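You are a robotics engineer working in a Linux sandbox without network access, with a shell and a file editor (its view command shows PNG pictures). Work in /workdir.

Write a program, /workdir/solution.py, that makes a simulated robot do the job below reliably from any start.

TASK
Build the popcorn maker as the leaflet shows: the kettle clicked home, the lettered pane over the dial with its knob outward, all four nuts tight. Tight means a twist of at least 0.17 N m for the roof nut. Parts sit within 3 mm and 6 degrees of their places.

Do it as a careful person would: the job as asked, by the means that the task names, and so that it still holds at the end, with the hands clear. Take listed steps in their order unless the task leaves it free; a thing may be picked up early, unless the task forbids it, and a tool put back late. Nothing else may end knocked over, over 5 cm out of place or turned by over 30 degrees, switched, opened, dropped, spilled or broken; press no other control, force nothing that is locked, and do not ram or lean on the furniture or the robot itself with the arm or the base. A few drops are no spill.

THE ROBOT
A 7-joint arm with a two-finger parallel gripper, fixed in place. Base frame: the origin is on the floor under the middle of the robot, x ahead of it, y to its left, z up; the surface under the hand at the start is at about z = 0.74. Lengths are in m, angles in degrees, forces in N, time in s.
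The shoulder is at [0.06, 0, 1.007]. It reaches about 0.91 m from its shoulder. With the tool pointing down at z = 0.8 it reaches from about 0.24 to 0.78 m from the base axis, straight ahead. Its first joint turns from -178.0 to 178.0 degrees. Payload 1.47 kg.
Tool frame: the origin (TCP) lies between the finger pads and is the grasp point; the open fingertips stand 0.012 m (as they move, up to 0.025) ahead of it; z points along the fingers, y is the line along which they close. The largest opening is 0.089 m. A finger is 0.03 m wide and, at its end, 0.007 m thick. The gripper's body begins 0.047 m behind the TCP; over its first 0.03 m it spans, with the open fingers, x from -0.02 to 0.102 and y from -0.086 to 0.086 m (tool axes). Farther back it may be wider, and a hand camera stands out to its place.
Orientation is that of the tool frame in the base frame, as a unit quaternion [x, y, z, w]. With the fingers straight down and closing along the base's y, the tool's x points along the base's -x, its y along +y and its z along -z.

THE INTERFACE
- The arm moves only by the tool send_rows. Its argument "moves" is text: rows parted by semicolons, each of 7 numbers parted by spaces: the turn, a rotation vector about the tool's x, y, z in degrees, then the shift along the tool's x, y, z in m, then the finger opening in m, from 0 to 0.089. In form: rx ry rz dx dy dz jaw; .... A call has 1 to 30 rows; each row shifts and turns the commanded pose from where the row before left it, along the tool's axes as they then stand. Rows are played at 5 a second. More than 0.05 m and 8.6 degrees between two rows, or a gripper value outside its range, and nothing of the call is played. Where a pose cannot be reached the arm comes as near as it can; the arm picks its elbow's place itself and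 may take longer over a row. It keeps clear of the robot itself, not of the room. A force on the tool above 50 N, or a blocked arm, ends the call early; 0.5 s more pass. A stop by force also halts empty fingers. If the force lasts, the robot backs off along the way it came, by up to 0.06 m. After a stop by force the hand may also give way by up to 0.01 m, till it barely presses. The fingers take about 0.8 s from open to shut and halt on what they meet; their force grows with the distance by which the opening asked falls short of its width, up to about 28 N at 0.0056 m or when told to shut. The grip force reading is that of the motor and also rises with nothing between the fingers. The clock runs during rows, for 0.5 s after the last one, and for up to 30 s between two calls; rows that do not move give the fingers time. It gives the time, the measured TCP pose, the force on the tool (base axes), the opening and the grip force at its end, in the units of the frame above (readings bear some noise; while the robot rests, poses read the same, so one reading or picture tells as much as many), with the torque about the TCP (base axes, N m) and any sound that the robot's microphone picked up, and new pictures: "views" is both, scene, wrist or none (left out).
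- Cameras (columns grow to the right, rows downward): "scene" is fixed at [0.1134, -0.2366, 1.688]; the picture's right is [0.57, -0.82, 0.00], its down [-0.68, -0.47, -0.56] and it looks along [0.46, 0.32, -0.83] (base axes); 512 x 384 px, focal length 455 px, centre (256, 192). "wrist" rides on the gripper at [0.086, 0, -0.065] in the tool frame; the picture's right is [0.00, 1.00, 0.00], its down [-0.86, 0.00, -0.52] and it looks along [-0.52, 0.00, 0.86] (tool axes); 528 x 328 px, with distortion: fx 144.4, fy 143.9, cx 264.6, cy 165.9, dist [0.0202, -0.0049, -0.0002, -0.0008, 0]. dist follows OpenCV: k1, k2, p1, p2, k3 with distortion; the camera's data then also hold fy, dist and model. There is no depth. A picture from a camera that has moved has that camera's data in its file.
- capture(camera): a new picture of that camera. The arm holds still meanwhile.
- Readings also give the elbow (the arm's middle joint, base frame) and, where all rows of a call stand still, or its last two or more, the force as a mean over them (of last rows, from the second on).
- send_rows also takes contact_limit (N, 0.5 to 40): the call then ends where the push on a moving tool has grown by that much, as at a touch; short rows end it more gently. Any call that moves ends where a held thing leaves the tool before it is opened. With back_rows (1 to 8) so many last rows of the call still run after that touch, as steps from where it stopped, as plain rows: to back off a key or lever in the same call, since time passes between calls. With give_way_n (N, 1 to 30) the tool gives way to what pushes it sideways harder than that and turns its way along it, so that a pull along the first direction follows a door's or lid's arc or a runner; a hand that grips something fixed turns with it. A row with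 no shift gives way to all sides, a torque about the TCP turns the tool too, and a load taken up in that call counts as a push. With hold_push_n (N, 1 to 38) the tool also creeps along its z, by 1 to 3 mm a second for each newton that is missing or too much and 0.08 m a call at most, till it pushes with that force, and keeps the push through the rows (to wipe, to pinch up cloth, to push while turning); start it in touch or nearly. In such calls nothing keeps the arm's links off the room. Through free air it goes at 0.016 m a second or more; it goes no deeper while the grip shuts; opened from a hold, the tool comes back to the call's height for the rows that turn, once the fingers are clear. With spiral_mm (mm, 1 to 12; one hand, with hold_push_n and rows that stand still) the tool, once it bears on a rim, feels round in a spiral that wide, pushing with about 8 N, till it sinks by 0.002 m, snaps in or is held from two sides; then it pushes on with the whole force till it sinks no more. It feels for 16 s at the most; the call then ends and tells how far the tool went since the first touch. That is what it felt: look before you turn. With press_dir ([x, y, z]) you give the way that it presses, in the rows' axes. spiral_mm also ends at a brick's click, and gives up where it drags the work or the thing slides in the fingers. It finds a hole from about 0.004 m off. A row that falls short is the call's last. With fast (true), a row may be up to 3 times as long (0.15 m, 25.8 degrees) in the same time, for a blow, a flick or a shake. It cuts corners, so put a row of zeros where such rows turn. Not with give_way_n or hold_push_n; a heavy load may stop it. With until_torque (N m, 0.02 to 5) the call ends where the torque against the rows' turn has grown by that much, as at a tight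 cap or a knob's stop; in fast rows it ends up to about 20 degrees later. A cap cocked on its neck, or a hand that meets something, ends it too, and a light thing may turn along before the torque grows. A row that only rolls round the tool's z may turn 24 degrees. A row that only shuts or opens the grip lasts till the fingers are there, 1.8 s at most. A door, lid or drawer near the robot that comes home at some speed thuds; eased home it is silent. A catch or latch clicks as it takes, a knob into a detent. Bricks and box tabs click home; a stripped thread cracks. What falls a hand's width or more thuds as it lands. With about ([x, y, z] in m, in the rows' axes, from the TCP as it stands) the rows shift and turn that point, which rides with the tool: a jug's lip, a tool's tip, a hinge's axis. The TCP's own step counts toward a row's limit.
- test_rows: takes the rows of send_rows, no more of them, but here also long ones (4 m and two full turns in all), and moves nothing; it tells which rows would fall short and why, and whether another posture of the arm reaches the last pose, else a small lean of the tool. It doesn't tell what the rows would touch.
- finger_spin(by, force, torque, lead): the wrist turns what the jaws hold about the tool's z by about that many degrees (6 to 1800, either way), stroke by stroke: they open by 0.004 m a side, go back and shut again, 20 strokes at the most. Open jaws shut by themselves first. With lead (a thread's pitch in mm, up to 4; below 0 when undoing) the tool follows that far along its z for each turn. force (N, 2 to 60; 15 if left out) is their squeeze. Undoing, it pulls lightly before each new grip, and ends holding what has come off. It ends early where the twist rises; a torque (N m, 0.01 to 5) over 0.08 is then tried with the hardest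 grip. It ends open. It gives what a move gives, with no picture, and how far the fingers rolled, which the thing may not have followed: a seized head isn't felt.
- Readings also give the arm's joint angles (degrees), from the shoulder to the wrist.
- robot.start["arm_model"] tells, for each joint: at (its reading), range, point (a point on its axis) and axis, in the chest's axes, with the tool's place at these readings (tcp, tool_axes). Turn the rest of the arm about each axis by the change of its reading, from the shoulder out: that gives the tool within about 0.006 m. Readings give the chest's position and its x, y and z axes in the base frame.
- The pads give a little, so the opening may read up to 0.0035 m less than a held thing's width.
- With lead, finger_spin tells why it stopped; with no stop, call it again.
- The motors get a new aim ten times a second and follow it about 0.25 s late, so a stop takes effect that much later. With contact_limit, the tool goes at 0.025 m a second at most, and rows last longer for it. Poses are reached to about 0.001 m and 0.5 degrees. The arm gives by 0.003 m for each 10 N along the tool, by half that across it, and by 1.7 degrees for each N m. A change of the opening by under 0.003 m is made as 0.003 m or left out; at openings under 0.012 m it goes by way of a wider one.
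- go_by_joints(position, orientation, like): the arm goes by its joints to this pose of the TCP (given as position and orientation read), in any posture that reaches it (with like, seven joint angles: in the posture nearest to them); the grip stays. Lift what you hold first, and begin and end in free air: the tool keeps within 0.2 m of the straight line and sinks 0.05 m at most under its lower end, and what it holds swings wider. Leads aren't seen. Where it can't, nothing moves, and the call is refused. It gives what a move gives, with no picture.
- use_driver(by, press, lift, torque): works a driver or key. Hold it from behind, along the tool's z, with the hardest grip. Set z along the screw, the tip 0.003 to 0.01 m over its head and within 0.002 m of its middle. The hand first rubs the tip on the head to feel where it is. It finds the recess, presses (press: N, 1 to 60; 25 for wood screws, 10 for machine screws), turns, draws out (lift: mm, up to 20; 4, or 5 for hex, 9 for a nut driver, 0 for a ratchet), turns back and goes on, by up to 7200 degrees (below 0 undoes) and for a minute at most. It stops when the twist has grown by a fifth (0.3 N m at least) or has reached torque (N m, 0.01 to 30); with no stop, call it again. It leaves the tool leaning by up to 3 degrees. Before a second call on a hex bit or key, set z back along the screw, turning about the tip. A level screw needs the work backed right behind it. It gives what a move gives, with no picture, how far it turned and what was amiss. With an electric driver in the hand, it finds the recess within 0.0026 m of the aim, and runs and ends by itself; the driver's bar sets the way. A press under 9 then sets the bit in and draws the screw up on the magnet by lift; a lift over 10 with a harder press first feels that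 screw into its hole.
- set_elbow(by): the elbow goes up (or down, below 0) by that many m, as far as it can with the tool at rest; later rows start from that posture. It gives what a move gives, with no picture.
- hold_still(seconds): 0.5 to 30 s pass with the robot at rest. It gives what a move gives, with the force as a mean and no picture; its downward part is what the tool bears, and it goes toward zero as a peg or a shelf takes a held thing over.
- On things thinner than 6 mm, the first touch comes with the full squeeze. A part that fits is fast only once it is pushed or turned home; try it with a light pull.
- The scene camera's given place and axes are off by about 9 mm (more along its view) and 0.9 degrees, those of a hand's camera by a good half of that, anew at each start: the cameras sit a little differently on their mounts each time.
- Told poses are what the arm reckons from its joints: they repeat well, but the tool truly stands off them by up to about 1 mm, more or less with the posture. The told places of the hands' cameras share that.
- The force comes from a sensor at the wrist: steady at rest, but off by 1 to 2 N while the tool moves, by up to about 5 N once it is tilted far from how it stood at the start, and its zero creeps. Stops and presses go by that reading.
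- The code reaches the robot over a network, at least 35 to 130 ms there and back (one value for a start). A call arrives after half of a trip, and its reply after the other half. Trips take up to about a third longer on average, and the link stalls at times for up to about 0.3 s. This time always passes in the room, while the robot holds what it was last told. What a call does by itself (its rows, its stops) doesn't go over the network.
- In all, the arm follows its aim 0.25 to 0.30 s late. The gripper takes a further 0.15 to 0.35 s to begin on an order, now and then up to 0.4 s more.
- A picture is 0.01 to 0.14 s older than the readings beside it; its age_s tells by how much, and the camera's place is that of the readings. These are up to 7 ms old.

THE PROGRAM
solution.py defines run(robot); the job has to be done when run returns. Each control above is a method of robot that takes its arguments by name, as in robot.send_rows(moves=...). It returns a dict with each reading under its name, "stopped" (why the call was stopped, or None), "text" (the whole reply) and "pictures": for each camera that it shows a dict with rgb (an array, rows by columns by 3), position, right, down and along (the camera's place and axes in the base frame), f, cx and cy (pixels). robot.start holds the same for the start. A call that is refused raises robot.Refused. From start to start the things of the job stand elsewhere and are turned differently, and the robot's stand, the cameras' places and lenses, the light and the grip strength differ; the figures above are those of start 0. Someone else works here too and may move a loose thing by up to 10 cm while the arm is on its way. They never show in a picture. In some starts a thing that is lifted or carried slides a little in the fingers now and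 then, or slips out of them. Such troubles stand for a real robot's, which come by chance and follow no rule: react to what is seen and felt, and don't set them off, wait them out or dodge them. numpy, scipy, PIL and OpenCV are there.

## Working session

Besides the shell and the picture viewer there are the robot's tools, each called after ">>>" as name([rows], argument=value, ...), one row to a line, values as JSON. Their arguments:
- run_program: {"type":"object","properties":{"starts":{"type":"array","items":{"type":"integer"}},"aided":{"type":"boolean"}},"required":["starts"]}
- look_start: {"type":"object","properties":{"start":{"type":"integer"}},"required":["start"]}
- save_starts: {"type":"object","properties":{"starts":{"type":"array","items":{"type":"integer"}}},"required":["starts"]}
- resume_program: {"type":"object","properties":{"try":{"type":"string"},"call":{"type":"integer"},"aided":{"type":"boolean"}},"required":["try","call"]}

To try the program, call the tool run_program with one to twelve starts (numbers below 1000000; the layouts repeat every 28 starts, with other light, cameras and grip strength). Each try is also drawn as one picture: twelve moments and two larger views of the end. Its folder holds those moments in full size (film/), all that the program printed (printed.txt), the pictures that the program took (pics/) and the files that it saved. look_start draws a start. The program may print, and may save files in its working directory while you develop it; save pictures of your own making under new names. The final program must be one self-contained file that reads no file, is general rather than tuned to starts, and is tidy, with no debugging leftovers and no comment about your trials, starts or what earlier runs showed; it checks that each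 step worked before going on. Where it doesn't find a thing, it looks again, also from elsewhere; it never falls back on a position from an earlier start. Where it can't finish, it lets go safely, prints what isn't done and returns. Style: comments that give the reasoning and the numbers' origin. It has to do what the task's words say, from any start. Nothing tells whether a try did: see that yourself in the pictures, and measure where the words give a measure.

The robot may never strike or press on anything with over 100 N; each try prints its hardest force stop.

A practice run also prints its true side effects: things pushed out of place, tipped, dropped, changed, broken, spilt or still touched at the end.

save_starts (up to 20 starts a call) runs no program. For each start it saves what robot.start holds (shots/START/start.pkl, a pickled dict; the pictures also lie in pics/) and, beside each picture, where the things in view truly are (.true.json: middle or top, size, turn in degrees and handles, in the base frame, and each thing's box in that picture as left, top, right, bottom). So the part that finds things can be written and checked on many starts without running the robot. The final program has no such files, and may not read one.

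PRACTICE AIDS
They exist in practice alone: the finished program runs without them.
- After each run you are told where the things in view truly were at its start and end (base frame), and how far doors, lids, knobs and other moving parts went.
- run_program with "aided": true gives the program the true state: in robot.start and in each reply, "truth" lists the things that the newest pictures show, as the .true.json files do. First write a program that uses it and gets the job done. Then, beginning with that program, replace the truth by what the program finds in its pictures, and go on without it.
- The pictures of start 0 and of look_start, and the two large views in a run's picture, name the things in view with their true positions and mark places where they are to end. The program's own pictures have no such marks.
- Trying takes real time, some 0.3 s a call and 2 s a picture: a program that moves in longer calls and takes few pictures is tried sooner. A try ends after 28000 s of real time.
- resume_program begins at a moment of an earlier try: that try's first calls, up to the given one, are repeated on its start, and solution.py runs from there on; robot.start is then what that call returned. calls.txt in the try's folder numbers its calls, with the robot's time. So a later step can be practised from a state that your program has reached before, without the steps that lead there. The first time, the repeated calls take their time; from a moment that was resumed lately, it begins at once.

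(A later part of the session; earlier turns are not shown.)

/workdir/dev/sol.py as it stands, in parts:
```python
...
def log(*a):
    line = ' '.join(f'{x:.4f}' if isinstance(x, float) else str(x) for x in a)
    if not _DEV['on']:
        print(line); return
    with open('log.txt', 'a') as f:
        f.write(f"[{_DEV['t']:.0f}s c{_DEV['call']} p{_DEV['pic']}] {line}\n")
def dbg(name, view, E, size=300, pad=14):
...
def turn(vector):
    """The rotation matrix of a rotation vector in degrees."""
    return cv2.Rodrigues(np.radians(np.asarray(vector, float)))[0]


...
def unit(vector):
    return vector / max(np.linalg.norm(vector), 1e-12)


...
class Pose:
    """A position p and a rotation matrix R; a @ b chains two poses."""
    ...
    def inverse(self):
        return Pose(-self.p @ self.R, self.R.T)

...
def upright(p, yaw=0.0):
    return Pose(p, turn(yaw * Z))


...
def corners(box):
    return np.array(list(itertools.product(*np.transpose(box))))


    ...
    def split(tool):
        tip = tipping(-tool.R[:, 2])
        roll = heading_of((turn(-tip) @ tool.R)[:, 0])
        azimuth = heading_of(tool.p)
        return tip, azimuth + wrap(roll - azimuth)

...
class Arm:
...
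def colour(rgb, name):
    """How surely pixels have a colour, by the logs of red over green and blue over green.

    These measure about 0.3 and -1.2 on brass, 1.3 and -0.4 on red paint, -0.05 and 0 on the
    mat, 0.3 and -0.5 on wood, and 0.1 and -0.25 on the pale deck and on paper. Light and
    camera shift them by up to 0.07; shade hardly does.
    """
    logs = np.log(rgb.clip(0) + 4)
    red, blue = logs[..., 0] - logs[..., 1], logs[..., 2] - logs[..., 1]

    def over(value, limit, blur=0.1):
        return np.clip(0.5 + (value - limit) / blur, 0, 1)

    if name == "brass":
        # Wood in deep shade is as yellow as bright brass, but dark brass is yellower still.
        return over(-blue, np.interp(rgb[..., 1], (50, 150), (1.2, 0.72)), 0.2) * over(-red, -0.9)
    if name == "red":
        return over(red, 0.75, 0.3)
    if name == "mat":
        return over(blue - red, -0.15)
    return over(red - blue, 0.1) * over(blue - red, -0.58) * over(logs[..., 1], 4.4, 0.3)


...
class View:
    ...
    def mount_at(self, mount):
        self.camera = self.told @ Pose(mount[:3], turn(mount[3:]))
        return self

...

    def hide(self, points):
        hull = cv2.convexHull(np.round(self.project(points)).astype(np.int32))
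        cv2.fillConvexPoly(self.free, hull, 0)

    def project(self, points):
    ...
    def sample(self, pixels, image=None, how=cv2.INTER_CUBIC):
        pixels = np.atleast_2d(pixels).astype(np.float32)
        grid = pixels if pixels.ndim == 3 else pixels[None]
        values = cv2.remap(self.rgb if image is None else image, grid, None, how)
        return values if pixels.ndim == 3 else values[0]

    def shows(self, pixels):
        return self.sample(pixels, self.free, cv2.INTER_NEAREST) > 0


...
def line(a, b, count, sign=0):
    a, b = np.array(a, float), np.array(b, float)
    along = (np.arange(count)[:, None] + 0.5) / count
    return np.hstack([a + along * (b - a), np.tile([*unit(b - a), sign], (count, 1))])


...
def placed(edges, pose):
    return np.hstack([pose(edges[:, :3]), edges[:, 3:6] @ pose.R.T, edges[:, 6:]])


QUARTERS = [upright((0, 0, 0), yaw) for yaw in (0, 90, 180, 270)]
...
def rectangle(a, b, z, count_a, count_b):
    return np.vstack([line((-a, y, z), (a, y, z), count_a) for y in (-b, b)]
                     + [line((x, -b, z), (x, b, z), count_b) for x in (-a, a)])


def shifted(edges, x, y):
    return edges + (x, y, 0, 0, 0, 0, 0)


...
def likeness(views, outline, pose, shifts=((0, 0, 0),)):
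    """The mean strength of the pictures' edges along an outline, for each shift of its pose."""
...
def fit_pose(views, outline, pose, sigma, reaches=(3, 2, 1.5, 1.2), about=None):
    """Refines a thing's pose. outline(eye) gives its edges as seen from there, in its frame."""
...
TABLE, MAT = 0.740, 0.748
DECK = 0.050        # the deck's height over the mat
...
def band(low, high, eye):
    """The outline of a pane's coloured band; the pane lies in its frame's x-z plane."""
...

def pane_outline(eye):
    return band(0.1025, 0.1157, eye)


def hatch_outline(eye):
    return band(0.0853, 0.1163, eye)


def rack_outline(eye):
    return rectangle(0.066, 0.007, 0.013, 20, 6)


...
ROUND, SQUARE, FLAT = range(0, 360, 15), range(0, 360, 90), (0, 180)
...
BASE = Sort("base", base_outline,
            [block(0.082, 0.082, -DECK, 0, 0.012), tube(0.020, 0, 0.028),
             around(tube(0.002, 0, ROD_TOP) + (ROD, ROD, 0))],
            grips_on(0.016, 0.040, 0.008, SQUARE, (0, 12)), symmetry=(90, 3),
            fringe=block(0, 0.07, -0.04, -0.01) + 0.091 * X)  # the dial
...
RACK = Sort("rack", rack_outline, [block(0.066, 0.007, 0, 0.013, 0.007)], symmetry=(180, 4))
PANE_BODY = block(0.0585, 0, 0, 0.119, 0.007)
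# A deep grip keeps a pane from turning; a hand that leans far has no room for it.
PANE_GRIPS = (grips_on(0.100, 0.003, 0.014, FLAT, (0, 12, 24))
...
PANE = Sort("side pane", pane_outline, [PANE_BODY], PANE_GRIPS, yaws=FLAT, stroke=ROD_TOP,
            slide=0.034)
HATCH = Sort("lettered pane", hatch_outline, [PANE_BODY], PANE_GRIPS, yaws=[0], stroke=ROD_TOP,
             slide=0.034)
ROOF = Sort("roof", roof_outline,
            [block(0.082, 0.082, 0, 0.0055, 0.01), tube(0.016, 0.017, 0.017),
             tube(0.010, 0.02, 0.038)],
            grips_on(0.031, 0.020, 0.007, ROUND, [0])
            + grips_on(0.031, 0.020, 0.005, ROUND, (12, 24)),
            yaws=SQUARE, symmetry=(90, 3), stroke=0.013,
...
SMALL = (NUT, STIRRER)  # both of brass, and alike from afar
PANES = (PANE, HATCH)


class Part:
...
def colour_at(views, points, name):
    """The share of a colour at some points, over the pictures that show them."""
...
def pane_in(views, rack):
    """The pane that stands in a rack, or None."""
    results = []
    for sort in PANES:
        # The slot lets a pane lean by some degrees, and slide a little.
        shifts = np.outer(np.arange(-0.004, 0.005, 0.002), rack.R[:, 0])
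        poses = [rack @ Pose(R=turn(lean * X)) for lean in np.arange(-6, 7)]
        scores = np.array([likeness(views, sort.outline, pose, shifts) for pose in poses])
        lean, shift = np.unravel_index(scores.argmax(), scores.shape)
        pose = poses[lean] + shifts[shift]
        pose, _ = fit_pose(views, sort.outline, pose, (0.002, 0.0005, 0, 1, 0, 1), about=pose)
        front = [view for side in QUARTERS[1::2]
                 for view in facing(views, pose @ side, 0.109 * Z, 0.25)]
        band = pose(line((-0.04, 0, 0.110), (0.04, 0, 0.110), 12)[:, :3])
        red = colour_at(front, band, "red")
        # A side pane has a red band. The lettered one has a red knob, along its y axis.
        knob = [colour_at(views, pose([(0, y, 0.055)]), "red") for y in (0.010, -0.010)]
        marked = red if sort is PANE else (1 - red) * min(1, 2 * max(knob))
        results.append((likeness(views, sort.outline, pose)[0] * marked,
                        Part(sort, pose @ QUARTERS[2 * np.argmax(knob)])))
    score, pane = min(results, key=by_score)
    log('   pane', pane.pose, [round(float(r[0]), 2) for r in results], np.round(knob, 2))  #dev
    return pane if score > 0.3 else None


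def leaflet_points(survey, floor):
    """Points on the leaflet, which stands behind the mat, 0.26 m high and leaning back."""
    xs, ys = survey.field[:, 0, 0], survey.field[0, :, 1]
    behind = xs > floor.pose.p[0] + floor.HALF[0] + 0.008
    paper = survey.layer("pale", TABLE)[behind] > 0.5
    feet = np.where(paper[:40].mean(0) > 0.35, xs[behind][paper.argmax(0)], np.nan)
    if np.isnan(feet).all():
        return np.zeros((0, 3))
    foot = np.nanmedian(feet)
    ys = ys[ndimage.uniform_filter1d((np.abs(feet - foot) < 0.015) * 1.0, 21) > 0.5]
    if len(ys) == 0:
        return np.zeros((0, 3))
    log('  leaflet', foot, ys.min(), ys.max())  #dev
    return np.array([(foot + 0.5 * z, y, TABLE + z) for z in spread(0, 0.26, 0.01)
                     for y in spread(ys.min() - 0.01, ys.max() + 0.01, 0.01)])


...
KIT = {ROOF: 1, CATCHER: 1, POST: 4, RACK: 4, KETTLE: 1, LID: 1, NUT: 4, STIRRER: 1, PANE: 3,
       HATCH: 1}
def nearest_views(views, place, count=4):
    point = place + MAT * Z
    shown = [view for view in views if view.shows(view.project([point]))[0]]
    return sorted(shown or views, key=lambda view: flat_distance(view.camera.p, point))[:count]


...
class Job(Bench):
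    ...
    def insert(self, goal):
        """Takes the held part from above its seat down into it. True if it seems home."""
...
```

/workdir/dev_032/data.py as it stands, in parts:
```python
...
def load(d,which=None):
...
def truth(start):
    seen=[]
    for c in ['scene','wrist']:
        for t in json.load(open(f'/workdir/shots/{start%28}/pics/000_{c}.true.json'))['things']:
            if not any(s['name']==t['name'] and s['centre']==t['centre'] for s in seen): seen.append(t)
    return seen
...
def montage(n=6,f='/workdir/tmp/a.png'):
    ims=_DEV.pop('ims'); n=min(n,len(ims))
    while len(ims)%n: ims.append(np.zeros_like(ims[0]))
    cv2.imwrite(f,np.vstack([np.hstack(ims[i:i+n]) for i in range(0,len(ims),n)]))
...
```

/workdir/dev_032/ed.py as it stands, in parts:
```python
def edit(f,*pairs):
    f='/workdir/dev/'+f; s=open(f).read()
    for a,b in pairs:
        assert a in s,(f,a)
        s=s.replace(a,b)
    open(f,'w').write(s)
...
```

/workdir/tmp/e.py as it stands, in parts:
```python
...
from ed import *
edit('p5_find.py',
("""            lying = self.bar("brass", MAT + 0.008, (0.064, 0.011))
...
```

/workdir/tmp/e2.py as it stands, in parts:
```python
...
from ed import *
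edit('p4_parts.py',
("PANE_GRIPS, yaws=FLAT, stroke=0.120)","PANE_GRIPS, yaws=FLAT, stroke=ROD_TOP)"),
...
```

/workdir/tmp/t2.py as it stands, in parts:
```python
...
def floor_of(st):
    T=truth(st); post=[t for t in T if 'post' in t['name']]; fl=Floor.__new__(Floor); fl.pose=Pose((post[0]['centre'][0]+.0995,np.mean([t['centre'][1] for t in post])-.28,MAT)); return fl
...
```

View /workdir/tmp/a.png

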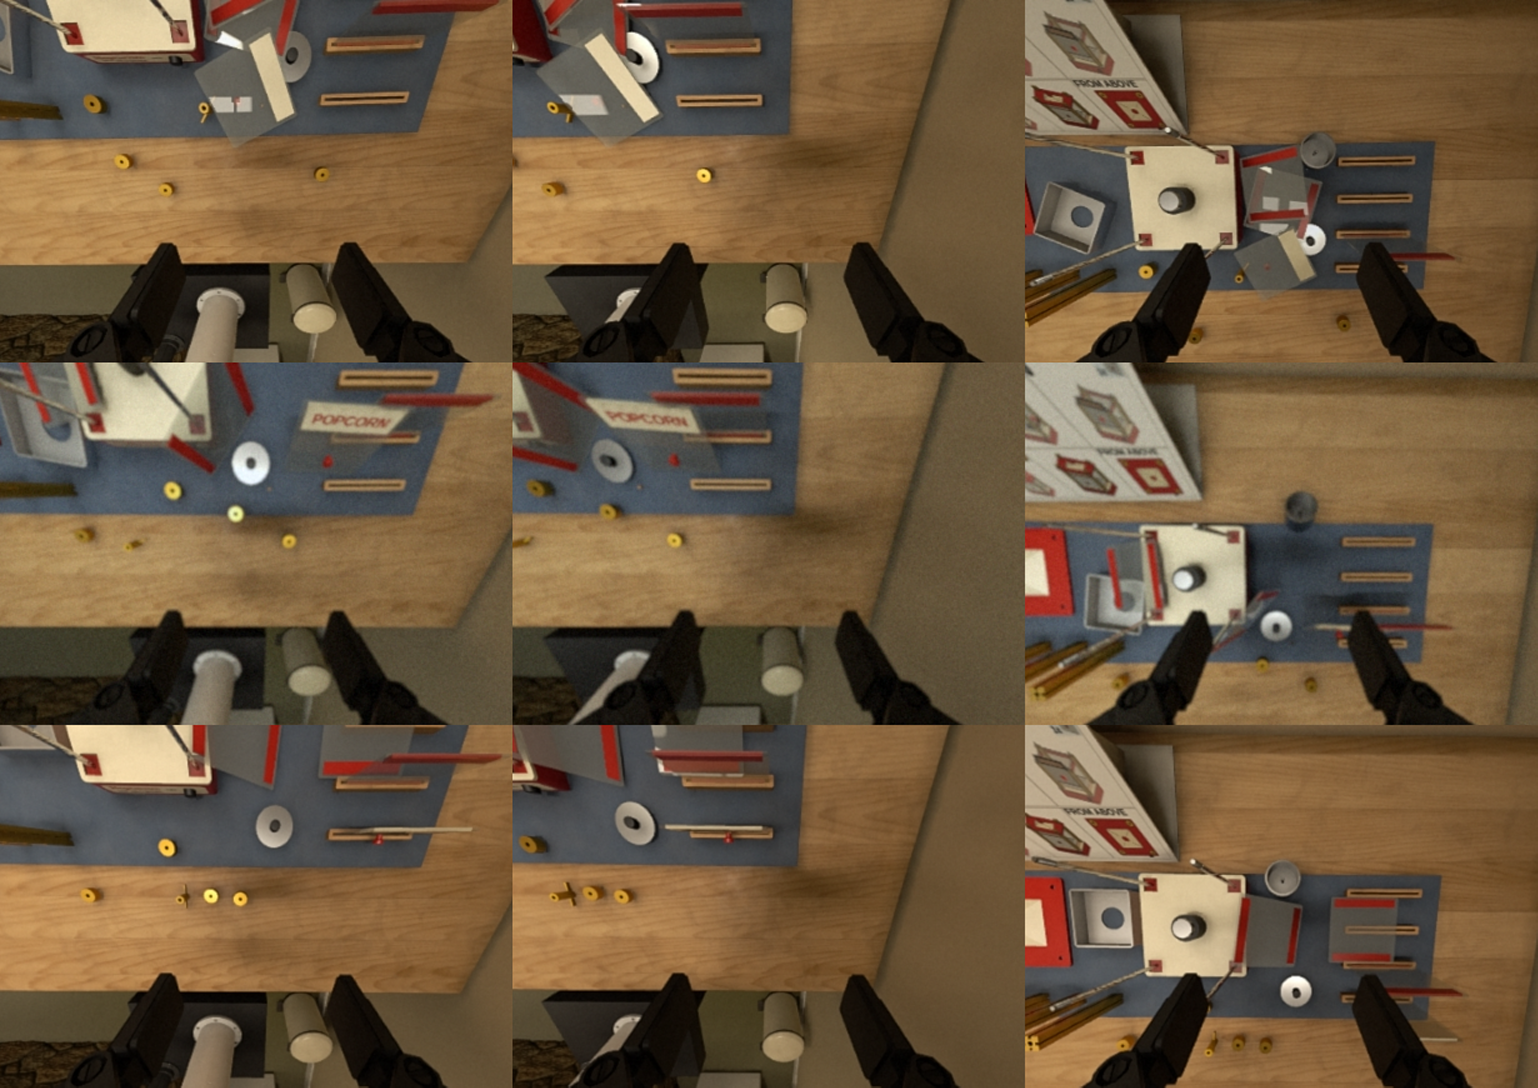

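```bash
cd /workdir; cat tmp/t2.py | head -30; cat dev/ed.py; cat dev/build.py; grep -E "cal |dial|found rack|TRUTH|DROP" runs/031_start125/log.txt | cut -c1-400; ls runs/031_start125/pics | head -60 | tr '\n' ' '
```

```text
import sys; sys.path.insert(0,'/workdir/dev')
from data import *
import sol,re,time
L=[]; sol.log=lambda *a:L.append(a)
def floor_of(st):
    T=truth(st); post=[t for t in T if 'post' in t['name']]; fl=Floor.__new__(Floor); fl.pose=Pose((post[0]['centre'][0]+.0995,np.mean([t['centre'][1] for t in post])-.28,MAT)); return fl
if __name__=='__main__':
  for run in sys.argv[1:]:
    st=int(run[9:]); fl=floor_of(st)
    for l in open(f'/workdir/runs/{run}/log.txt'):
        m=re.match(r'\[\d+s c\d+ p(\d+)\] inspect (nut|stirrer) <([\d.-]+) ([\d.-]+) [\d.]+ yaw (\S+) tilt (\S+)> (\S+)',l)
        if not m or float(m[7])<.4: continue
        p=int(m[1]); V=load(run,range(p-2,p+1)); pos=np.array([float(m[3]),float(m[4]),0]); tilt=float(m[6])
        pos=Pose(pos,turn(float(m[5])*Z)@turn(tilt*X))(NUT.middle) if m[2]=='nut' else pos
        t0=time.time(); s,part=recognise(V,SMALL,pos*(1,1,0)+(.001,-.002,0),fl)
        print(st,p,m[2],m[6],'->',sorted(L[-1][1],key=lambda r:-r[1])[:3],f'{time.time()-t0:.1f}s')
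def edit(f,*pairs):
    f='/workdir/dev/'+f; s=open(f).read()
    for a,b in pairs:
        assert a in s,(f,a)
        s=s.replace(a,b)
    open(f,'w').write(s)
def span(f,a,b,new):
    f='/workdir/dev/'+f; s=open(f).read(); i=s.index(a); j=s.index(b,i) if b else len(s)
    open(f,'w').write(s[:i]+new+s[j:])
import sys,glob,re
mode=sys.argv[1]; src=''.join(open(f).read() for f in sorted(glob.glob('/workdir/dev/p[0-9]*.py')))
if mode=='final':
    src=re.sub(r'(?ms)^ *#<dev\n.*?^ *#>dev\n','',src)
    src=''.join(l for l in src.splitlines(True) if not l.rstrip().endswith('#dev'))
    src=re.sub(r'\n{4,}','\n\n\n',src).rstrip()+'\n'
for f in sys.argv[2:]: src+='\n'+open(f).read()
open('/workdir/solution.py' if mode!='lib' else '/workdir/dev/sol.py','w').write(src)
compile(src,'solution.py','exec')
[40s c27 p13] cal <0.6681 0.0404 0.7976 yaw -0.1 tilt 0.0> [ 0.0014 -0.0006  0.0075 -0.0448 -0.0005  0.6438] 0.9679
[43s c29 p14]   dial [0.6 1.  0.  1. ]
[43s c29 p14] found rack <0.7280 -0.2840 0.7480 yaw 89.8 tilt 0.0> 0.7600
[43s c29 p14] found rack <0.5330 -0.2825 0.7480 yaw 89.9 tilt 0.0> 0.7500
[43s c29 p14] found rack <0.5990 -0.2813 0.7480 yaw 90.0 tilt 0.0> 0.7300
[43s c29 p14] found rack <0.6623 -0.2838 0.7480 yaw 89.7 tilt 0.0> 0.7100
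[96s c48 p22] found rack <0.7280 -0.2829 0.7480 yaw 89.8 tilt 0.0> 0.7800
[96s c48 p22] found rack <0.5990 -0.2805 0.7480 yaw 89.7 tilt 0.0> 0.7100
[96s c48 p22] found rack <0.5325 -0.2836 0.7480 yaw 88.9 tilt 0.0> 0.7000
[96s c48 p22] found rack <0.6627 -0.2828 0.7480 yaw 90.1 tilt 0.0> 0.6800
[156s c63 p25] DROP side pane 7 19 <0.6672 -0.2011 1.0844 yaw -69.7 tilt 169.5> None thud
[156s c64 p26] TRUTH [{'name': 'side pane', 'centre': [0.777, -0.243, 0.757], 'size': [0.117, 0.003, 0.119], 'yaw': -124.0, 'tilt': 99, 'foot_top_z': [0.74, 0.775]}, {'name': 'side pane', 'centre': [0.661, -0.28, 0.807], 'size': [0.117, 0.003, 0.119], 'yaw': -90.0, 'tilt': 2, 'foot_top_z': [0.748, 0.867]}, {'name': 'side pane', 'centre': [0.596, -0.28, 0.807], 'size': [0.117, 0.003, 0.119], 'yaw':
[185s c78 p29] DROP side pane 4 18 <0.6345 -0.2672 1.0810 yaw -90.1 tilt 177.8> None thud
[186s c79 p30] TRUTH [{'name': 'side pane', 'centre': [0.777, -0.243, 0.757], 'size': [0.117, 0.003, 0.119], 'yaw': -124.0, 'tilt': 99, 'foot_top_z': [0.74, 0.775]}, {'name': 'side pane', 'centre': [0.604, -0.263, 0.806], 'size': [0.117, 0.003, 0.119], 'yaw': -90.0, 'tilt': 13, 'foot_top_z': [0.748, 0.864]}, {'name': 'side pane', 'centre': [0.593, -0.28, 0.807], 'size': [0.117, 0.003, 0.119], 'yaw
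000_scene.json 000_scene.png 000_wrist.json 000_wrist.png 004_wrist.json 004_wrist.png 006_wrist.json 006_wrist.png 008_wrist.json 008_wrist.png 011_wrist.json 011_wrist.png 013_wrist.json 013_wrist.png 015_wrist.json 015_wrist.png 018_wrist.json 018_wrist.png 020_wrist.json 020_wrist.png 023_wrist.json 023_wrist.png 025_wrist.json 025_wrist.png 028_wrist.json 028_wrist.png 030_wrist.json 030_wrist.png 033_wrist.json 033_wrist.png 035_wrist.json 035_wrist.png 042_wrist.json 042_wrist.png 044_wrist.json 044_wrist.png 046_wrist.json 046_wrist.png 049_wrist.json 049_wrist.png 051_wrist.json 051_wrist.png 053_wrist.json 053_wrist.png 056_wrist.json 056_wrist.png 058_wrist.json 058_wrist.png 062_wrist.json 062_wrist.png 065_wrist.json 065_wrist.png 067_wrist.json 067_wrist.png 080_scene.json 080_scene.png 083_wrist.json 083_wrist.png 086_wrist.json 086_wrist.png 
```

```bash
cd /workdir; python3 - <<'E'
import sys; sys.path.insert(0,'dev')
from ed import *
edit('p4_parts.py',
('''def rack_outline(eye):''','''def sheet_outline(bands, eye):
    """All edges of a pane, however it lies: its own, and those of its bands."""
    face = Pose(R=turn(90 * X)) + 0.0015 * np.sign(eye[1]) * Y
    edges = [shifted(rectangle(0.0585, 0.0595, 0, 8, 8), 0, 0.0595)]
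    edges += [shifted(rectangle(0.0516, (high - low) / 2, 0, 12, 3), 0, (low + high) / 2)
              for low, high in bands]
    return placed(np.vstack(edges), face)


def rack_outline(eye):'''),
('''def pane_outline(eye):
    return band(0.1025, 0.1157, eye)


def hatch_outline(eye):
    return band(0.0853, 0.1163, eye)
''','''RED_BANDS = [(0.1025, 0.1157), (0.0033, 0.0165)]  # from and to what height, on a side pane
LETTERED_BAND = [(0.0853, 0.1163)]
KNOB = np.array([0, 0.010, 0.055])  # the lettered pane's


def pane_outline(eye):
    return band(*RED_BANDS[0], eye)


def hatch_outline(eye):
    return band(*LETTERED_BAND[0], eye)
'''),
('''PANES = (PANE, HATCH)
''','''PANES = (PANE, HATCH)
BANDS = {PANE: ("red", RED_BANDS), HATCH: ("cream", LETTERED_BAND)}
'''))
edit('p3_vision.py',
('''    return over(red - blue, 0.1) * over(blue - red, -0.58) * over(logs[..., 1], 4.4, 0.3)
''','''    warm, bright = (0.22, 4.6) if name == "cream" else (0.1, 4.4)
    return over(red - blue, warm) * over(blue - red, -0.58) * over(logs[..., 1], bright, 0.3)
'''))
edit('p5_find.py',
('''def leaflet_points(''','''def patches(part, name):
    """The corners of a known part's flat patches of red or of cream."""
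    sort, boxes = part.sort, []
    if sort in PANES and (name == BANDS[sort][0] or sort is HATCH):  # its letters are red
        boxes = [corners([(-0.053, -0.003, low - 0.002), (0.053, 0.003, high + 0.002)])
                 for low, high in BANDS[sort][1]]
    elif sort is BASE and name == "red":
        boxes = [quarter(corners([(0.07, -0.084, -DECK), (0.085, 0.084, 0)])) for quarter in QUARTERS]
    elif sort is BASE:
        boxes = [corners([(-0.084, -0.084, -0.004), (0.084, 0.084, 0)])]
    elif sort is ROOF:
        boxes = [corners([(-0.085, -0.085, 0), (0.085, 0.085, 0.012)])]
    return [part.pose(box) for box in boxes]


def stray_pane(views, sort, low, high, known):
    """The best match for a pane that lies anyhow with a band between two corners, and its score.

    Random poses are hung on spots that have the band's colour in all pictures. The best are
    then shaken, ever more gently, to where the band covers that colour and its margin does not.
    """
    name, bands = BANDS[sort]
    rng, maps = np.random.default_rng(0), []
    for view in views:
        free = view.free.copy()
        for patch in [patch for part in known for patch in patches(part, name)]:
            view.hide(patch, free)
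        maps.append(np.dstack([colour(view.rgb, name) * free, free]).astype(np.float32))

    def tint(points):
        seen = sum(view.sample(view.project(points), image, cv2.INTER_LINEAR)
                   for view, image in zip(views, maps))
        return seen[..., 0] / (seen[..., 1] + 0.7)  # what few pictures show counts for less

    def points(inset):
        return np.array([(x, 0, z) for x in np.linspace(inset - 0.0516, 0.0516 - inset, 6)
                         for a, b in bands for z in (a + inset, b - inset)])

    middle = np.mean(bands[0]) * Z
    inside, margin = points(0.003) - middle, points(-0.005) - middle

    def rate(places, axes):
        seen = tint(places[:, None] + np.vstack([inside, margin]) @ axes.transpose(0, 2, 1))
        return seen[:, :len(inside)].mean(1) - 0.7 * seen[:, len(inside):].mean(1)

    spots = rng.uniform(low, high, (700, 700, 3))
    spots = spots.reshape(-1, 3)[np.argsort(-tint(spots).ravel())[:500]]
    axes = Rotation.from_quat(rng.normal(size=(20000, 4))).as_matrix()
    places = rng.choice(spots, 20000) + axes[:, :, 0] * rng.uniform(-0.04, 0.04, (20000, 1))
    best = np.argsort(-rate(places, axes))[:60]
    for size in np.geomspace(1, 0.04, 14):
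        shakes = rng.normal(size=(len(best), 60, 6)) * size * (0.012, 0.006, 0.006, 50, 8, 8)
        shakes[:, 0] = 0
        places = (places[best, None] + shakes[..., :3] @ axes[best].transpose(0, 2, 1)).reshape(-1, 3)
        turns = Rotation.from_rotvec(shakes[..., 3:].reshape(-1, 3), degrees=True).as_matrix()
        axes = np.repeat(axes[best], 60, 0) @ turns
        scores = rate(places, axes)
        best = scores.reshape(-1, 60).argmax(1) + 60 * np.arange(len(best))
    outline, results, tried = functools.partial(sheet_outline, bands), [], []
    for each in sorted(best, key=lambda each: -scores[each]):
        for flip in (0, 180):  # one band alone does not tell to which side the pane lies
            pose = Pose(places[each], axes[each] @ turn(flip * X)) @ Pose(-middle)
            centre = pose(sort.middle)
            if len(tried) < 10 and all(np.linalg.norm(centre - other) > 0.012 for other in tried):
                tried.append(centre)
                pose, _ = fit_pose(views, outline, pose, (0.003, 0.003, 0.003, 5, 5, 5),
                                   (4, 3, 2, 1.5, 1.2), about=Pose(pose(middle)))
                covered = rate(pose(middle)[None], pose.R[None])[0]
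                if pose(sort.body)[:, 2].min() > TABLE - 0.006:
                    results.append((np.sqrt(max(0, covered * likeness(views, outline, pose)[0])), pose))
    log('   stray', sort.name, [round(float(r[0]), 2) for r in sorted(results, key=by_score)])  #dev
    score, pose = min(results, key=by_score, default=(0, Pose()))
    if sort is PANE and pose.tilt > 90:  # its two ends are alike
        pose = pose @ SPINS[2]
    knob = [colour_at(views, (pose @ side)([KNOB]), "red") for side in QUARTERS[::2]]
    return score, Part(sort, pose @ QUARTERS[2 * np.argmax(knob)])


def leaflet_points('''),
('''        knob = [colour_at(views, pose([(0, y, 0.055)]), "red") for y in (0.010, -0.010)]
''','''        knob = [colour_at(views, (pose @ side)([KNOB]), "red") for side in QUARTERS[::2]]
'''))
edit('p3_vision.py',
('''    def hide(self, points):
        hull = cv2.convexHull(np.round(self.project(points)).astype(np.int32))
        cv2.fillConvexPoly(self.free, hull, 0)
''','''    def hide(self, points, mask=None):
        hull = cv2.convexHull(np.round(self.project(points)).astype(np.int32))
        cv2.fillConvexPoly(self.free if mask is None else mask, hull, 0)
'''))
edit('p4_parts.py',
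('''# A deep grip keeps a pane''','''# Quarter turns of a pane in its own plane, each of which brings another edge to the top.
SPINS = [Pose(0.0595 * Z, turn(angle * Y)) @ Pose(-0.0595 * Z) for angle in SQUARE]
# A deep grip keeps a pane'''))
E
python3 dev/build.py lib
cat > tmp/s1.py <<'E'
import sys; sys.path.insert(0,'/workdir/dev'); sys.path.insert(0,'/workdir/tmp')
from data import *
import sol,re,time,pickle
from t2 import floor_of
L=[]; sol.log=lambda *a:L.append(a)
def scene(run):
    st=int(run[9:]); V=load(run); V=[v for v in V if v.meta['tag']=='survey'][-8:]
    seen={}
    for v in V:
        for t in v.meta['truth'] or []: seen[(t['name'],tuple(round(x,2) for x in t['centre']))]=t
    T=list(seen.values())
    txt=open(f'/workdir/runs/{run}/log.txt').read()
    m=re.findall(r'(?:cal|base) <([\d.-]+) ([\d.-]+) ([\d.]+) yaw (\S+)',txt)[-1]
    base=Part(BASE,upright([float(m[0]),float(m[1]),.798],float(m[3])))
    known=[base]
    racks={}
    for m in re.findall(r'found (rack|roof) <([\d.-]+) ([\d.-]+) ([\d.]+) yaw (\S+)',txt):
        racks[(m[0],round(float(m[1])/.03) if m[0]=='rack' else 0)]=Part(RACK if m[0]=='rack' else ROOF,upright([float(x) for x in m[1:4]],float(m[4])))
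    known+=racks.values()
    for r in list(known):
        if r.sort is RACK:
            p=pane_in(nearest_views(V,r.pose.p*(1,1,0),6),r.pose)
            if p and all(np.linalg.norm(p.middle()-k.middle())>.01 for k in known): known.append(p)
    return V,T,known,floor_of(st)
if __name__=='__main__':
  for run in sys.argv[1:]:
    V,T,known,fl=scene(run); print(run,'racked',[(k.sort.name[:4],np.round(k.middle(),3)) for k in known if k.sort in PANES])
    for t in T:
        if 'pane' in t['name']: print('   T',t['name'][:5],t['centre'],t['yaw'],t['tilt'])
    for sort in PANES:
        for k in range(KIT[sort]-sum(p.sort is sort for p in known)):
            t0=time.time(); near=[v for v in V]
            s,p=stray_pane(near,sort,(.38,fl.pose.p[1]-.5,.74),(.85,fl.pose.p[1]+.22,.94),known)
            print('   F',sort.name[:5],np.round(p.middle(),3),round(p.pose.yaw),round(p.pose.tilt),round(s,2),L[-1][2][:4],f'{time.time()-t0:.1f}s')
            known.append(p)
            for v in nearest_views(V,p.middle()*(1,1,0),2): dbg(run[9:]+sort.name[:4],v,placed(sheet_outline(BANDS[sort][1],p.pose.inverse()(v.camera.p)),p.pose),size=240)
  montage(6,'/workdir/tmp/a%s.png'%sys.argv[1][9:])
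E
python3 tmp/s1.py 031_start112 031_start114 031_start116 031_start117 > tmp/o1 2>&1 & python3 tmp/s1.py 031_start118 031_start119 031_start124 031_start125 > tmp/o2 2>&1; wait; cat tmp/o1 tmp/o2 | cut -c1-200
```

```text
031_start112 racked [('side', array([ 0.594, -0.23 ,  0.807]))]
   T side  [0.557, -0.054, 0.764] -126.0 105
   T side  [0.677, -0.024, 0.799] -28.0 91
   T side  [0.596, -0.23, 0.807] -90.0 2
   T hatch [0.522, -0.238, 0.815] -91.0 11
   F side  [ 0.557 -0.055  0.763] -126 74 0.61 [0.61, 0.55, 0.47, 0.38] 7.8s
   F side  [ 0.676 -0.025  0.798] 152 90 0.53 [0.53, 0.3, 0.26, 0.23] 4.5s
   F lette [0.812 0.173 0.79 ] -176 88 0.52 [0.52, 0.44, 0.4, 0.37] 3.5s
031_start114 racked []
   T side  [0.726, -0.38, 0.807] -90.0 2
   T side  [0.672, -0.14, 0.8] -75.0 88
   T side  [0.627, -0.367, 0.765] -89.0 90
   T hatch [0.525, -0.38, 0.807] -90.0 3
   F side  [ 0.628 -0.367  0.765] 91 90 0.68 [0.68, 0.67, 0.58, 0.35] 5.2s
   F side  [ 0.672 -0.141  0.798] 106 89 0.48 [0.48, 0.43, 0.24, 0.24] 5.4s
   F side  [0.831 0.075 0.828] 63 48 0.22 [0.22, 0.19, 0.15, 0.1] 5.2s
   F lette [0.751 0.149 0.816] -101 130 0.43 [0.43, 0.42, 0.39, 0.38] 2.9s
031_start116 racked [('side', array([ 0.593, -0.282,  0.807]))]
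   T side  [0.662, -0.245, 0.765] -90.0 90
   T side  [0.657, -0.08, 0.78] -7.0 62
   T side  [0.594, -0.281, 0.807] -90.0 5
   T hatch [0.524, -0.28, 0.807] -90.0 3
   F side  [ 0.661 -0.245  0.765] -90 90 0.64 [0.64, 0.63, 0.57, 0.45] 4.7s
   F side  [ 0.663 -0.081  0.78 ] -7 62 0.39 [0.39, 0.38] 5.9s
   F lette [0.807 0.061 0.789] -180 93 0.42 [0.42, 0.42] 2.8s
031_start117 racked [('side', array([ 0.583, -0.28 ,  0.807]))]
   T side  [0.582, -0.05, 0.804] 50.0 90
   T side  [0.644, 0.143, 0.793] 5.0 110
   T side  [0.583, -0.279, 0.807] -90.0 5
   T hatch [0.555, -0.205, 0.804] -93.0 26
   F side  [ 0.582 -0.05   0.802] 52 89 0.46 [0.46, 0.33, 0.26, 0.24] 7.6s
   F side  [0.789 0.154 0.79 ] -108 74 0.23 [0.23, 0.2, 0.19] 5.2s
   F lette [ 0.598 -0.21   0.875] -94 152 0.55 [0.55, 0.5, 0.38] 3.3s
031_start118 racked [('side', array([ 0.591, -0.383,  0.807]))]
   T side  [0.726, -0.38, 0.807] -90.0 2
   T side  [0.6, -0.34, 0.807] -90.0 9
   T side  [0.593, -0.38, 0.807] -90.0 5
   T hatch [0.524, -0.38, 0.807] -90.0 3
   F side  [ 0.596 -0.338  0.802] -92 8 0.26 [0.26, 0.23, 0.19, 0.18] 5.0s
   F side  [0.87  0.039 0.82 ] 146 71 0.2 [0.2, 0.16, 0.16, 0.06] 4.3s
   F lette [0.815 0.014 0.805] 179 95 0.44 [0.44, 0.43, 0.4, 0.36] 3.0s
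031_start119 racked [('side', array([ 0.595, -0.18 ,  0.807]))]
   T side  [0.684, -0.079, 0.8] -34.0 40
   T side  [0.629, -0.061, 0.794] 40.0 90
   T side  [0.596, -0.18, 0.807] -90.0 2
   T hatch [0.523, -0.181, 0.807] -90.0 5
   F side  [ 0.629 -0.062  0.794] 41 90 0.61 [0.61, 0.48, 0.47, 0.34] 5.9s
   F side  [0.862 0.219 0.826] -127 61 0.26 [0.26, 0.24, 0.24] 5.8s
   F lette [0.846 0.202 0.846] -173 86 0.42 [0.42, 0.35, 0.35, 0.24] 3.2s
031_start124 racked [('side', array([ 0.599, -0.263,  0.807]))]
   T side  [0.655, -0.098, 0.755] -15.0 85
   T side  [0.687, -0.081, 0.775] -82.0 92
   T side  [0.598, -0.263, 0.807] -90.0 2
   T hatch [0.543, -0.088, 0.756] 25.0 92
   F side  [ 0.689 -0.082  0.774] 98 87 0.57 [0.57, 0.44, 0.28, 0.21] 4.8s
   F side  [0.778 0.161 0.783] -105 84 0.16 [0.16, 0.13, 0.12, 0.0] 4.6s
   F lette [ 0.543 -0.088  0.761] 25 91 0.75 [0.75, 0.66, 0.5, 0.44] 3.1s
031_start125 racked []
   T side  [0.777, -0.243, 0.757] -124.0 99
   T side  [0.6, -0.263, 0.807] -90.0 9
   T side  [0.593, -0.28, 0.807] -90.0 5
   T hatch [0.524, -0.28, 0.807] -90.0 3
   F side  [ 0.779 -0.244  0.756] -124 79 0.72 [0.72, 0.52, 0.49, 0.32] 5.0s
   F side  [ 0.626 -0.259  0.82 ] 89 47 0.39 [0.39, 0.34, 0.24, 0.23] 5.7s
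   F side  [0.853 0.15  0.841] -28 70 0.25 [0.25, 0.25, 0.25, 0.24] 5.6s
   F lette [0.837 0.127 0.845] -178 91 0.42 [0.42, 0.37] 3.5s
```

View /workdir/tmp/a112.png

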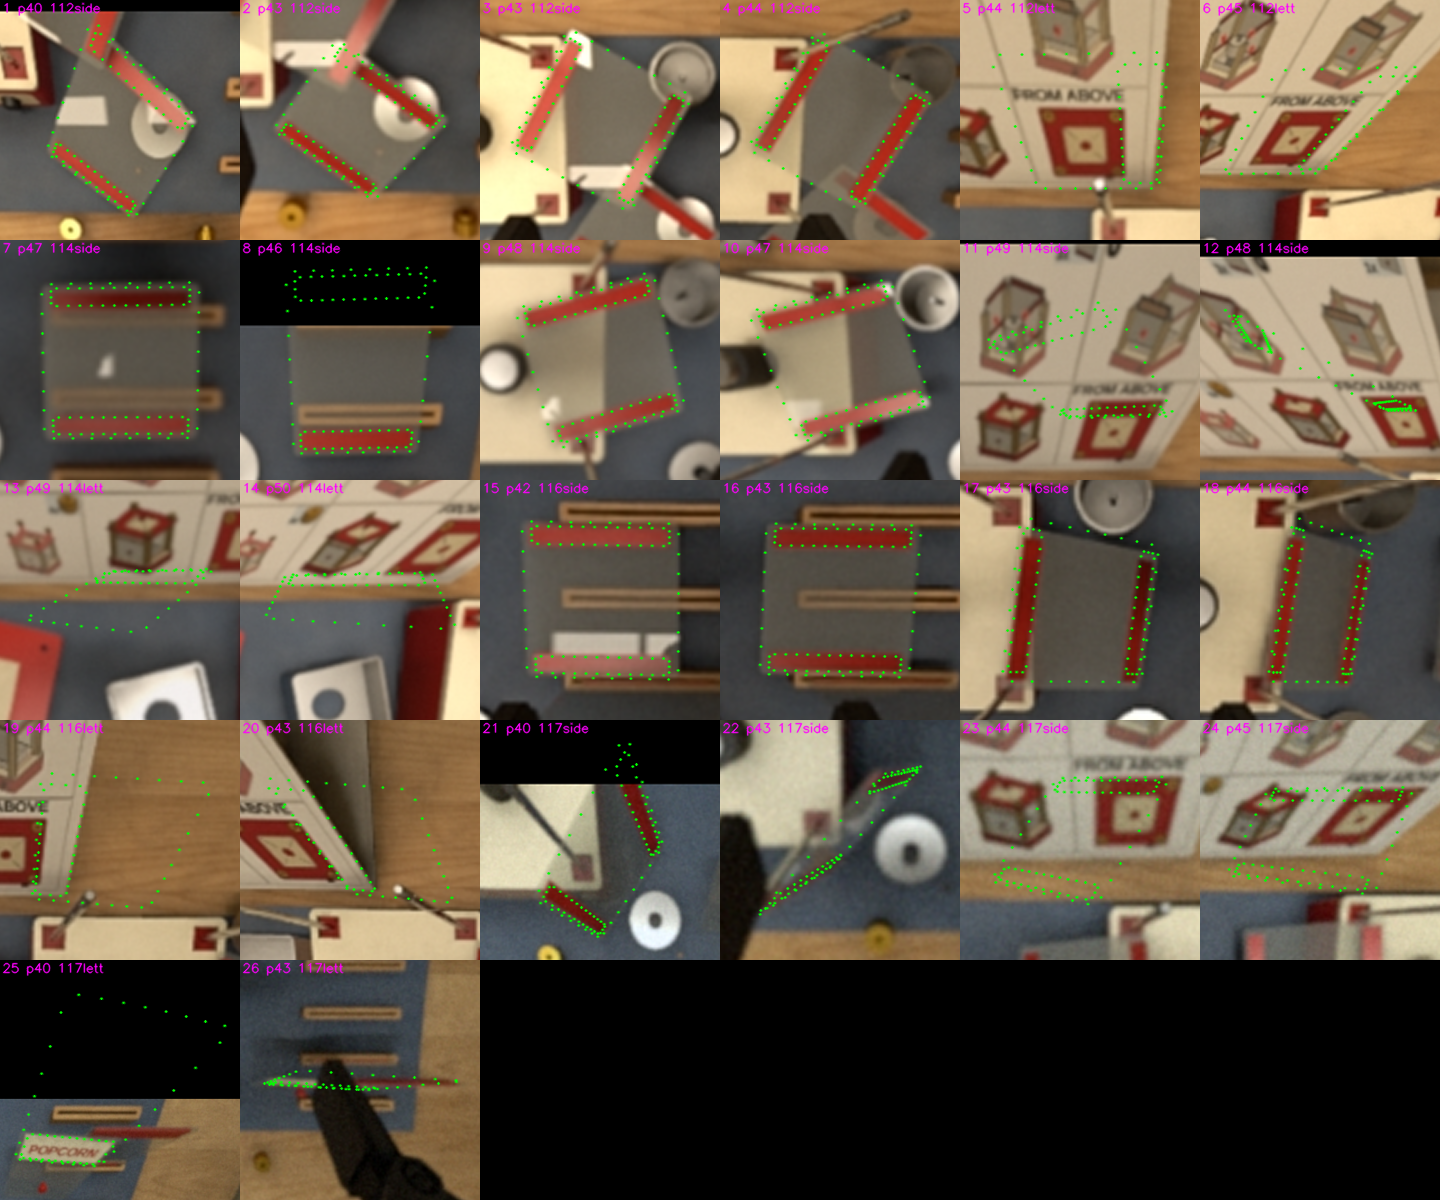

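```bash
cd /workdir; python3 - <<'E'
import sys; sys.path.insert(0,'dev')
from data import *
print({t['name']:(t['size'],t.get('foot_top_z')) for t in truth(0)})
V=[v for v in load('032_start225') if v.meta['tag'] in('close lettered pane',)]
import re
txt=open('runs/032_start225/log.txt').read()
R=[upright([float(x) for x in m[:3]],float(m[3])) for m in re.findall(r'found rack <([\d.-]+) ([\d.-]+) ([\d.]+) yaw (\S+)',txt)[:4]]
R.sort(key=lambda r:r.p[0]); r=R[1]
ims=[]
for z in (.013,.016):
  for v in V:
    g=np.stack(np.meshgrid(np.arange(-.075,.075,.0002),np.arange(-.014,.014,.0002),[z],indexing='xy'),-1)[:,:,0]
    im=v.sample(v.project(r(g))).clip(0,255)[...,::-1].astype(np.uint8).copy()
    for x in range(-70,71,10): cv2.line(im,(375+x*5,0),(375+x*5,8),(0,255,0))
    for y in range(-10,11,5): cv2.line(im,(0,70+y*5),(8,70+y*5),(0,255,0))
    ims.append(im)
cv2.imwrite('tmp/a.png',np.hstack([np.vstack(ims[:3]),np.vstack(ims[3:])]))
E
grep -l "does not go into a rack" runs/*/log.txt; grep -h -A3 "slid too far" runs/*/log.txt | cut -c1-120 | head
```

```text
{'popcorn maker base': ([0.164, 0.172, 0.183], [0.748, 0.931]), 'popcorn catcher': ([0.1, 0.1, 0.024], [0.748, 0.772]), 'kernel stirrer': ([0.045, 0.014, 0.032], [0.74, 0.772]), 'kettle lid': ([0.058, 0.058, 0.023], [0.748, 0.771]), 'corner post': ([0.02, 0.02, 0.124], [0.748, 0.872]), 'side pane': ([0.117, 0.003, 0.119], [0.748, 0.867]), 'hatch pane': ([0.117, 0.015, 0.119], [0.747, 0.867]), 'popcorn maker roof': ([0.164, 0.164, 0.038], [0.748, 0.786]), 'popping kettle': ([0.056, 0.056, 0.048], [0.748, 0.796]), 'roof nut': ([0.025, 0.025, 0.018], [0.74, 0.758])}
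[1643s c688 p136] MISHAP the nut has slid too far in the fingers
[1646s c690 p137]   held nut like 0.6800 0.6800  d [-0.2 -0.1 -0.4] 0.5000 TRUE [-2.5 -0.8 -0.8] tilt 180 vs 15
[1650s c692 p138]   held nut like 0.6600 0.6900  d [-0.   0.  -0.6] -0.1000 TRUE [-2.  -0.8 -1.1] tilt 166 vs 0
[1653s c694 p138]   rows 9 {'contact_limit': 3} off [-0.3  0.1 13.1] <0.4446 0.2329 0.7757 yaw 30.1 tilt 165.5> gap 0.02
--
[2038s c740 p146] MISHAP the nut has slid too far in the fingers
[2039s c741 p146]   grip 0.0080 -> 0.0079 0.1000 [-1.3  0.8 -0.9]
[2046s c746 p146] go_by_joints {'position': [0.46, 0.2, 1.051289083759101], 'orientation': [0.9961946980917454, 0.0, 0.0
[2064s c762 p154]    cand rack [ 0.663  -0.2809] 0.7700
--Traceback (most recent call last):
  File "<stdin>", line 17, in <module>
    return _nx.concatenate(arrs, 0, dtype=dtype, casting=casting)
           ~~~~~~~~~~~~~~~^^^^^^^^^^^^^^^^^^^^^^^^^^^^^^^^^^^^^^^
ValueError: need at least one array to concatenate
```

View /workdir/tmp/a.png

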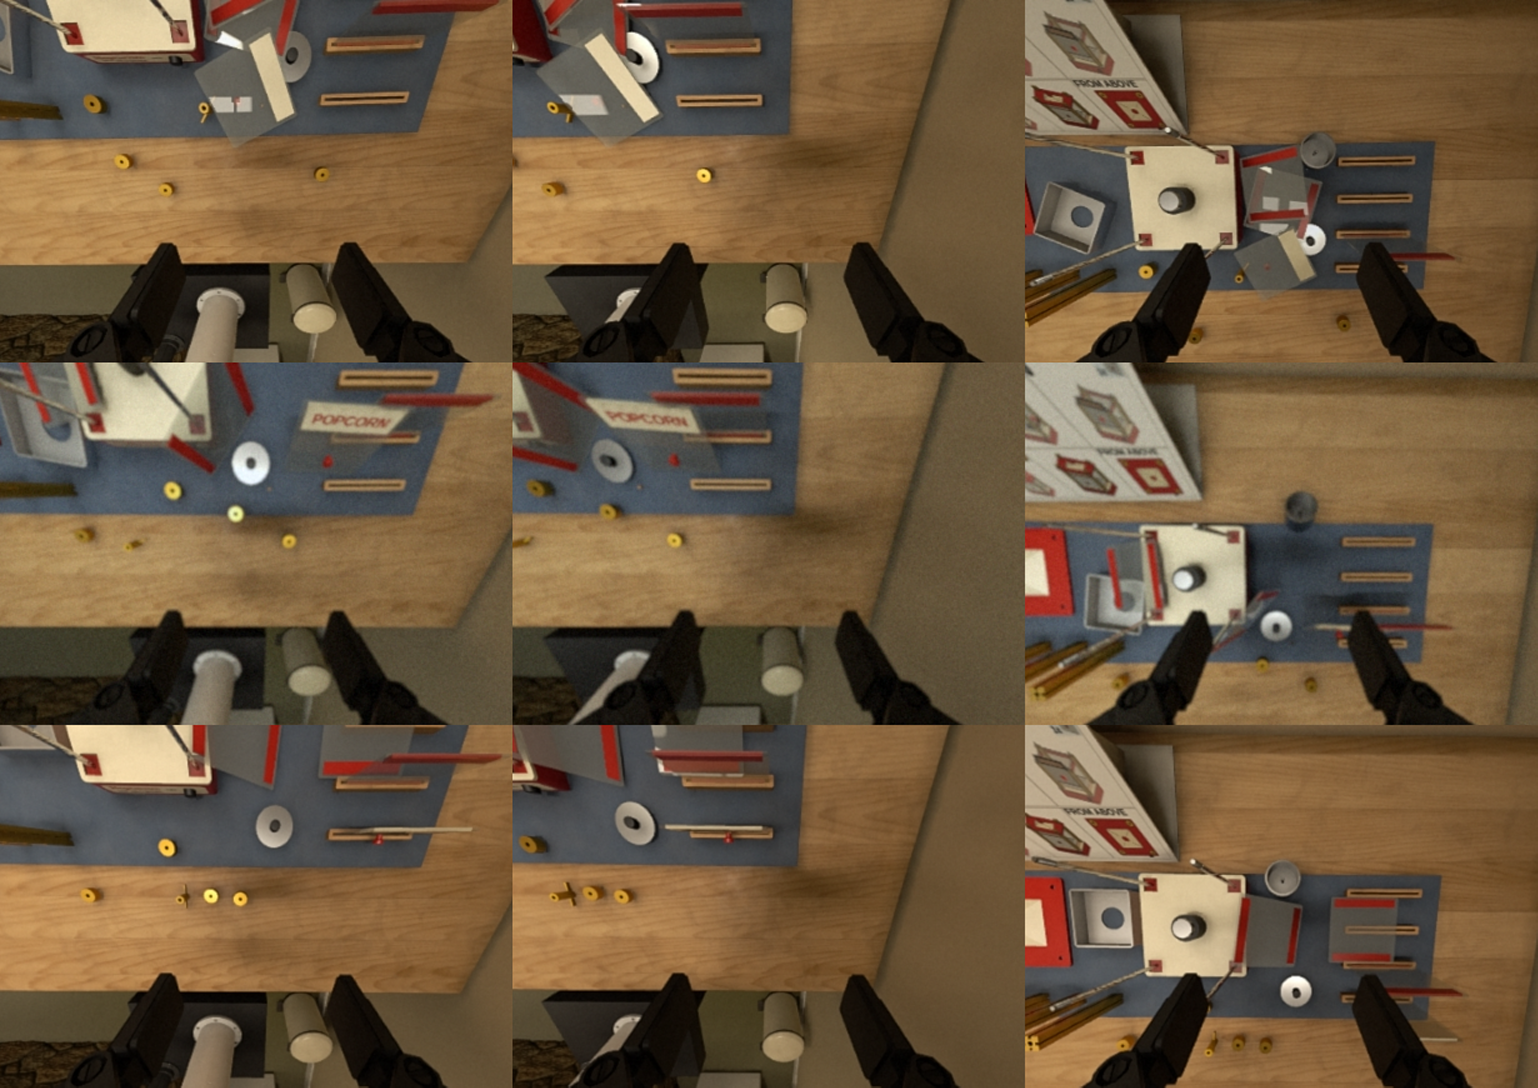

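```bash
cd /workdir; python3 - <<'E'
import sys; sys.path.insert(0,'dev')
from data import *
V=[v for v in load('032_start225') if v.meta['tag'].startswith('close') and 'pane' in v.meta['tag']][-3:]
import re
txt=open('runs/032_start225/log.txt').read()
R=[upright([float(x) for x in m[:3]],float(m[3])) for m in re.findall(r'found rack <([\d.-]+) ([\d.-]+) ([\d.]+) yaw (\S+)',txt)[:4]]
R.sort(key=lambda r:r.p[0]); r=R[1]; print(R)
ims=[]
for z in (.013,.016):
  for v in V:
    g=np.stack(np.meshgrid(np.arange(-.075,.075,.0002),np.arange(-.014,.014,.0002),[z],indexing='xy'),-1)[:,:,0]
    im=v.sample(v.project(r(g))).clip(0,255)[...,::-1].astype(np.uint8).copy()
    for x in range(-70,71,10): cv2.line(im,(375+x*5,0),(375+x*5,8),(0,255,0))
    for y in range(-10,11,5): cv2.line(im,(0,70+y*5),(8,70+y*5),(0,255,0))
    ims.append(im)
cv2.imwrite('tmp/b.png',np.hstack([np.vstack(ims[:3]),np.vstack(ims[3:])]))
E
```

```text
[<0.5330 -0.3840 0.7480 yaw 90.1 tilt 0.0>, <0.5957 -0.3810 0.7480 yaw 89.8 tilt 0.0>, <0.6614 -0.3839 0.7480 yaw 89.9 tilt 0.0>, <0.7273 -0.3816 0.7480 yaw 89.8 tilt 0.0>]
```

View /workdir/tmp/b.png

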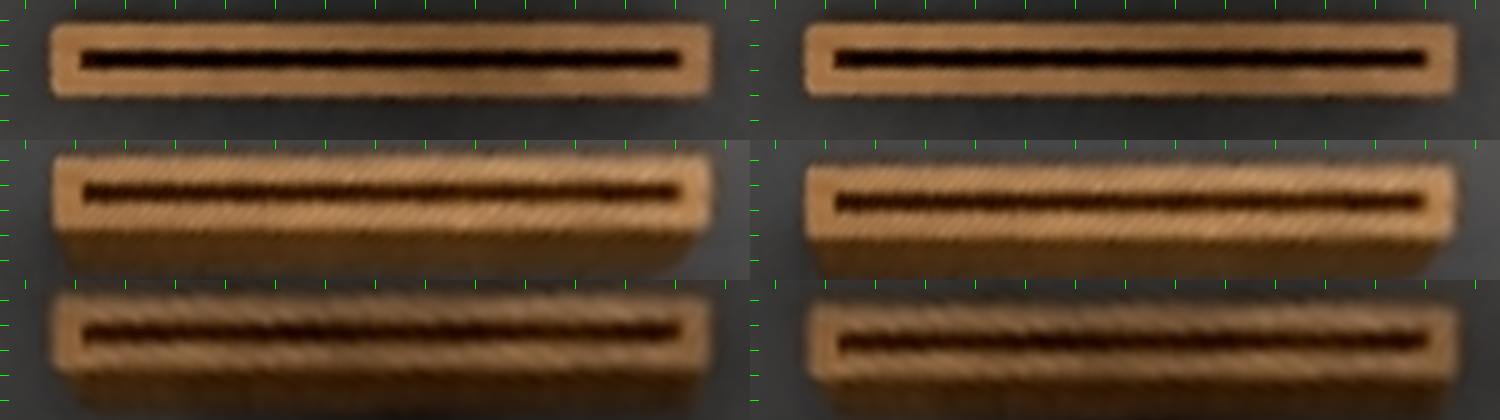

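```bash
cd /workdir; python3 - <<'E'
import sys; sys.path.insert(0,'dev')
from data import *
import re,pickle,glob
rows=[]
for st in (224,225,226,227,229,230):
    run=f'032_start{st}'; txt=open(f'runs/{run}/log.txt').read()
    m=re.search(r'cal <([\d.-]+) ([\d.-]+) ([\d.]+) yaw (\S+)',txt); d=[float(x) for x in re.search(r'dial \[(.*?)\]',txt)[1].split()]
    base=upright([float(x) for x in m.groups()[:3]],float(m[4]))@QUARTERS[int(np.argmin(d))]
    V=load(run,range(1,15)); mount=np.array(V[-1].meta['mount'])
    for v in V: v.mount_at(mount)
    V.sort(key=lambda v:-unit(v.camera.p-base((.082,0,-.025)))@base.R[:,0]*v.shows(v.project(base([(.082,-.06,-.025),(.082,.06,-.025)]))).all())
    ims=[]
    for v in V[:3]:
        g=np.stack(np.meshgrid([.086],np.arange(-.09,.09,.0004),np.arange(.005,-.06,-.0004),indexing='ij'),-1)[0].transpose(1,0,2)
        im=v.sample(v.project(base(g))).clip(0,255)[...,::-1].astype(np.uint8).copy()
        for x in range(-80,81,20): cv2.line(im,(225+int(x*2.5),0),(225+int(x*2.5),8),(0,255,0))
        for z in range(0,51,10): cv2.line(im,(0,12+int(z*2.5)),(8,12+int(z*2.5)),(0,255,0))
        ims.append(im)
    rows.append(np.hstack(ims))
cv2.imwrite('tmp/b.png',np.vstack(rows))
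E
```

```text
(no output)
```

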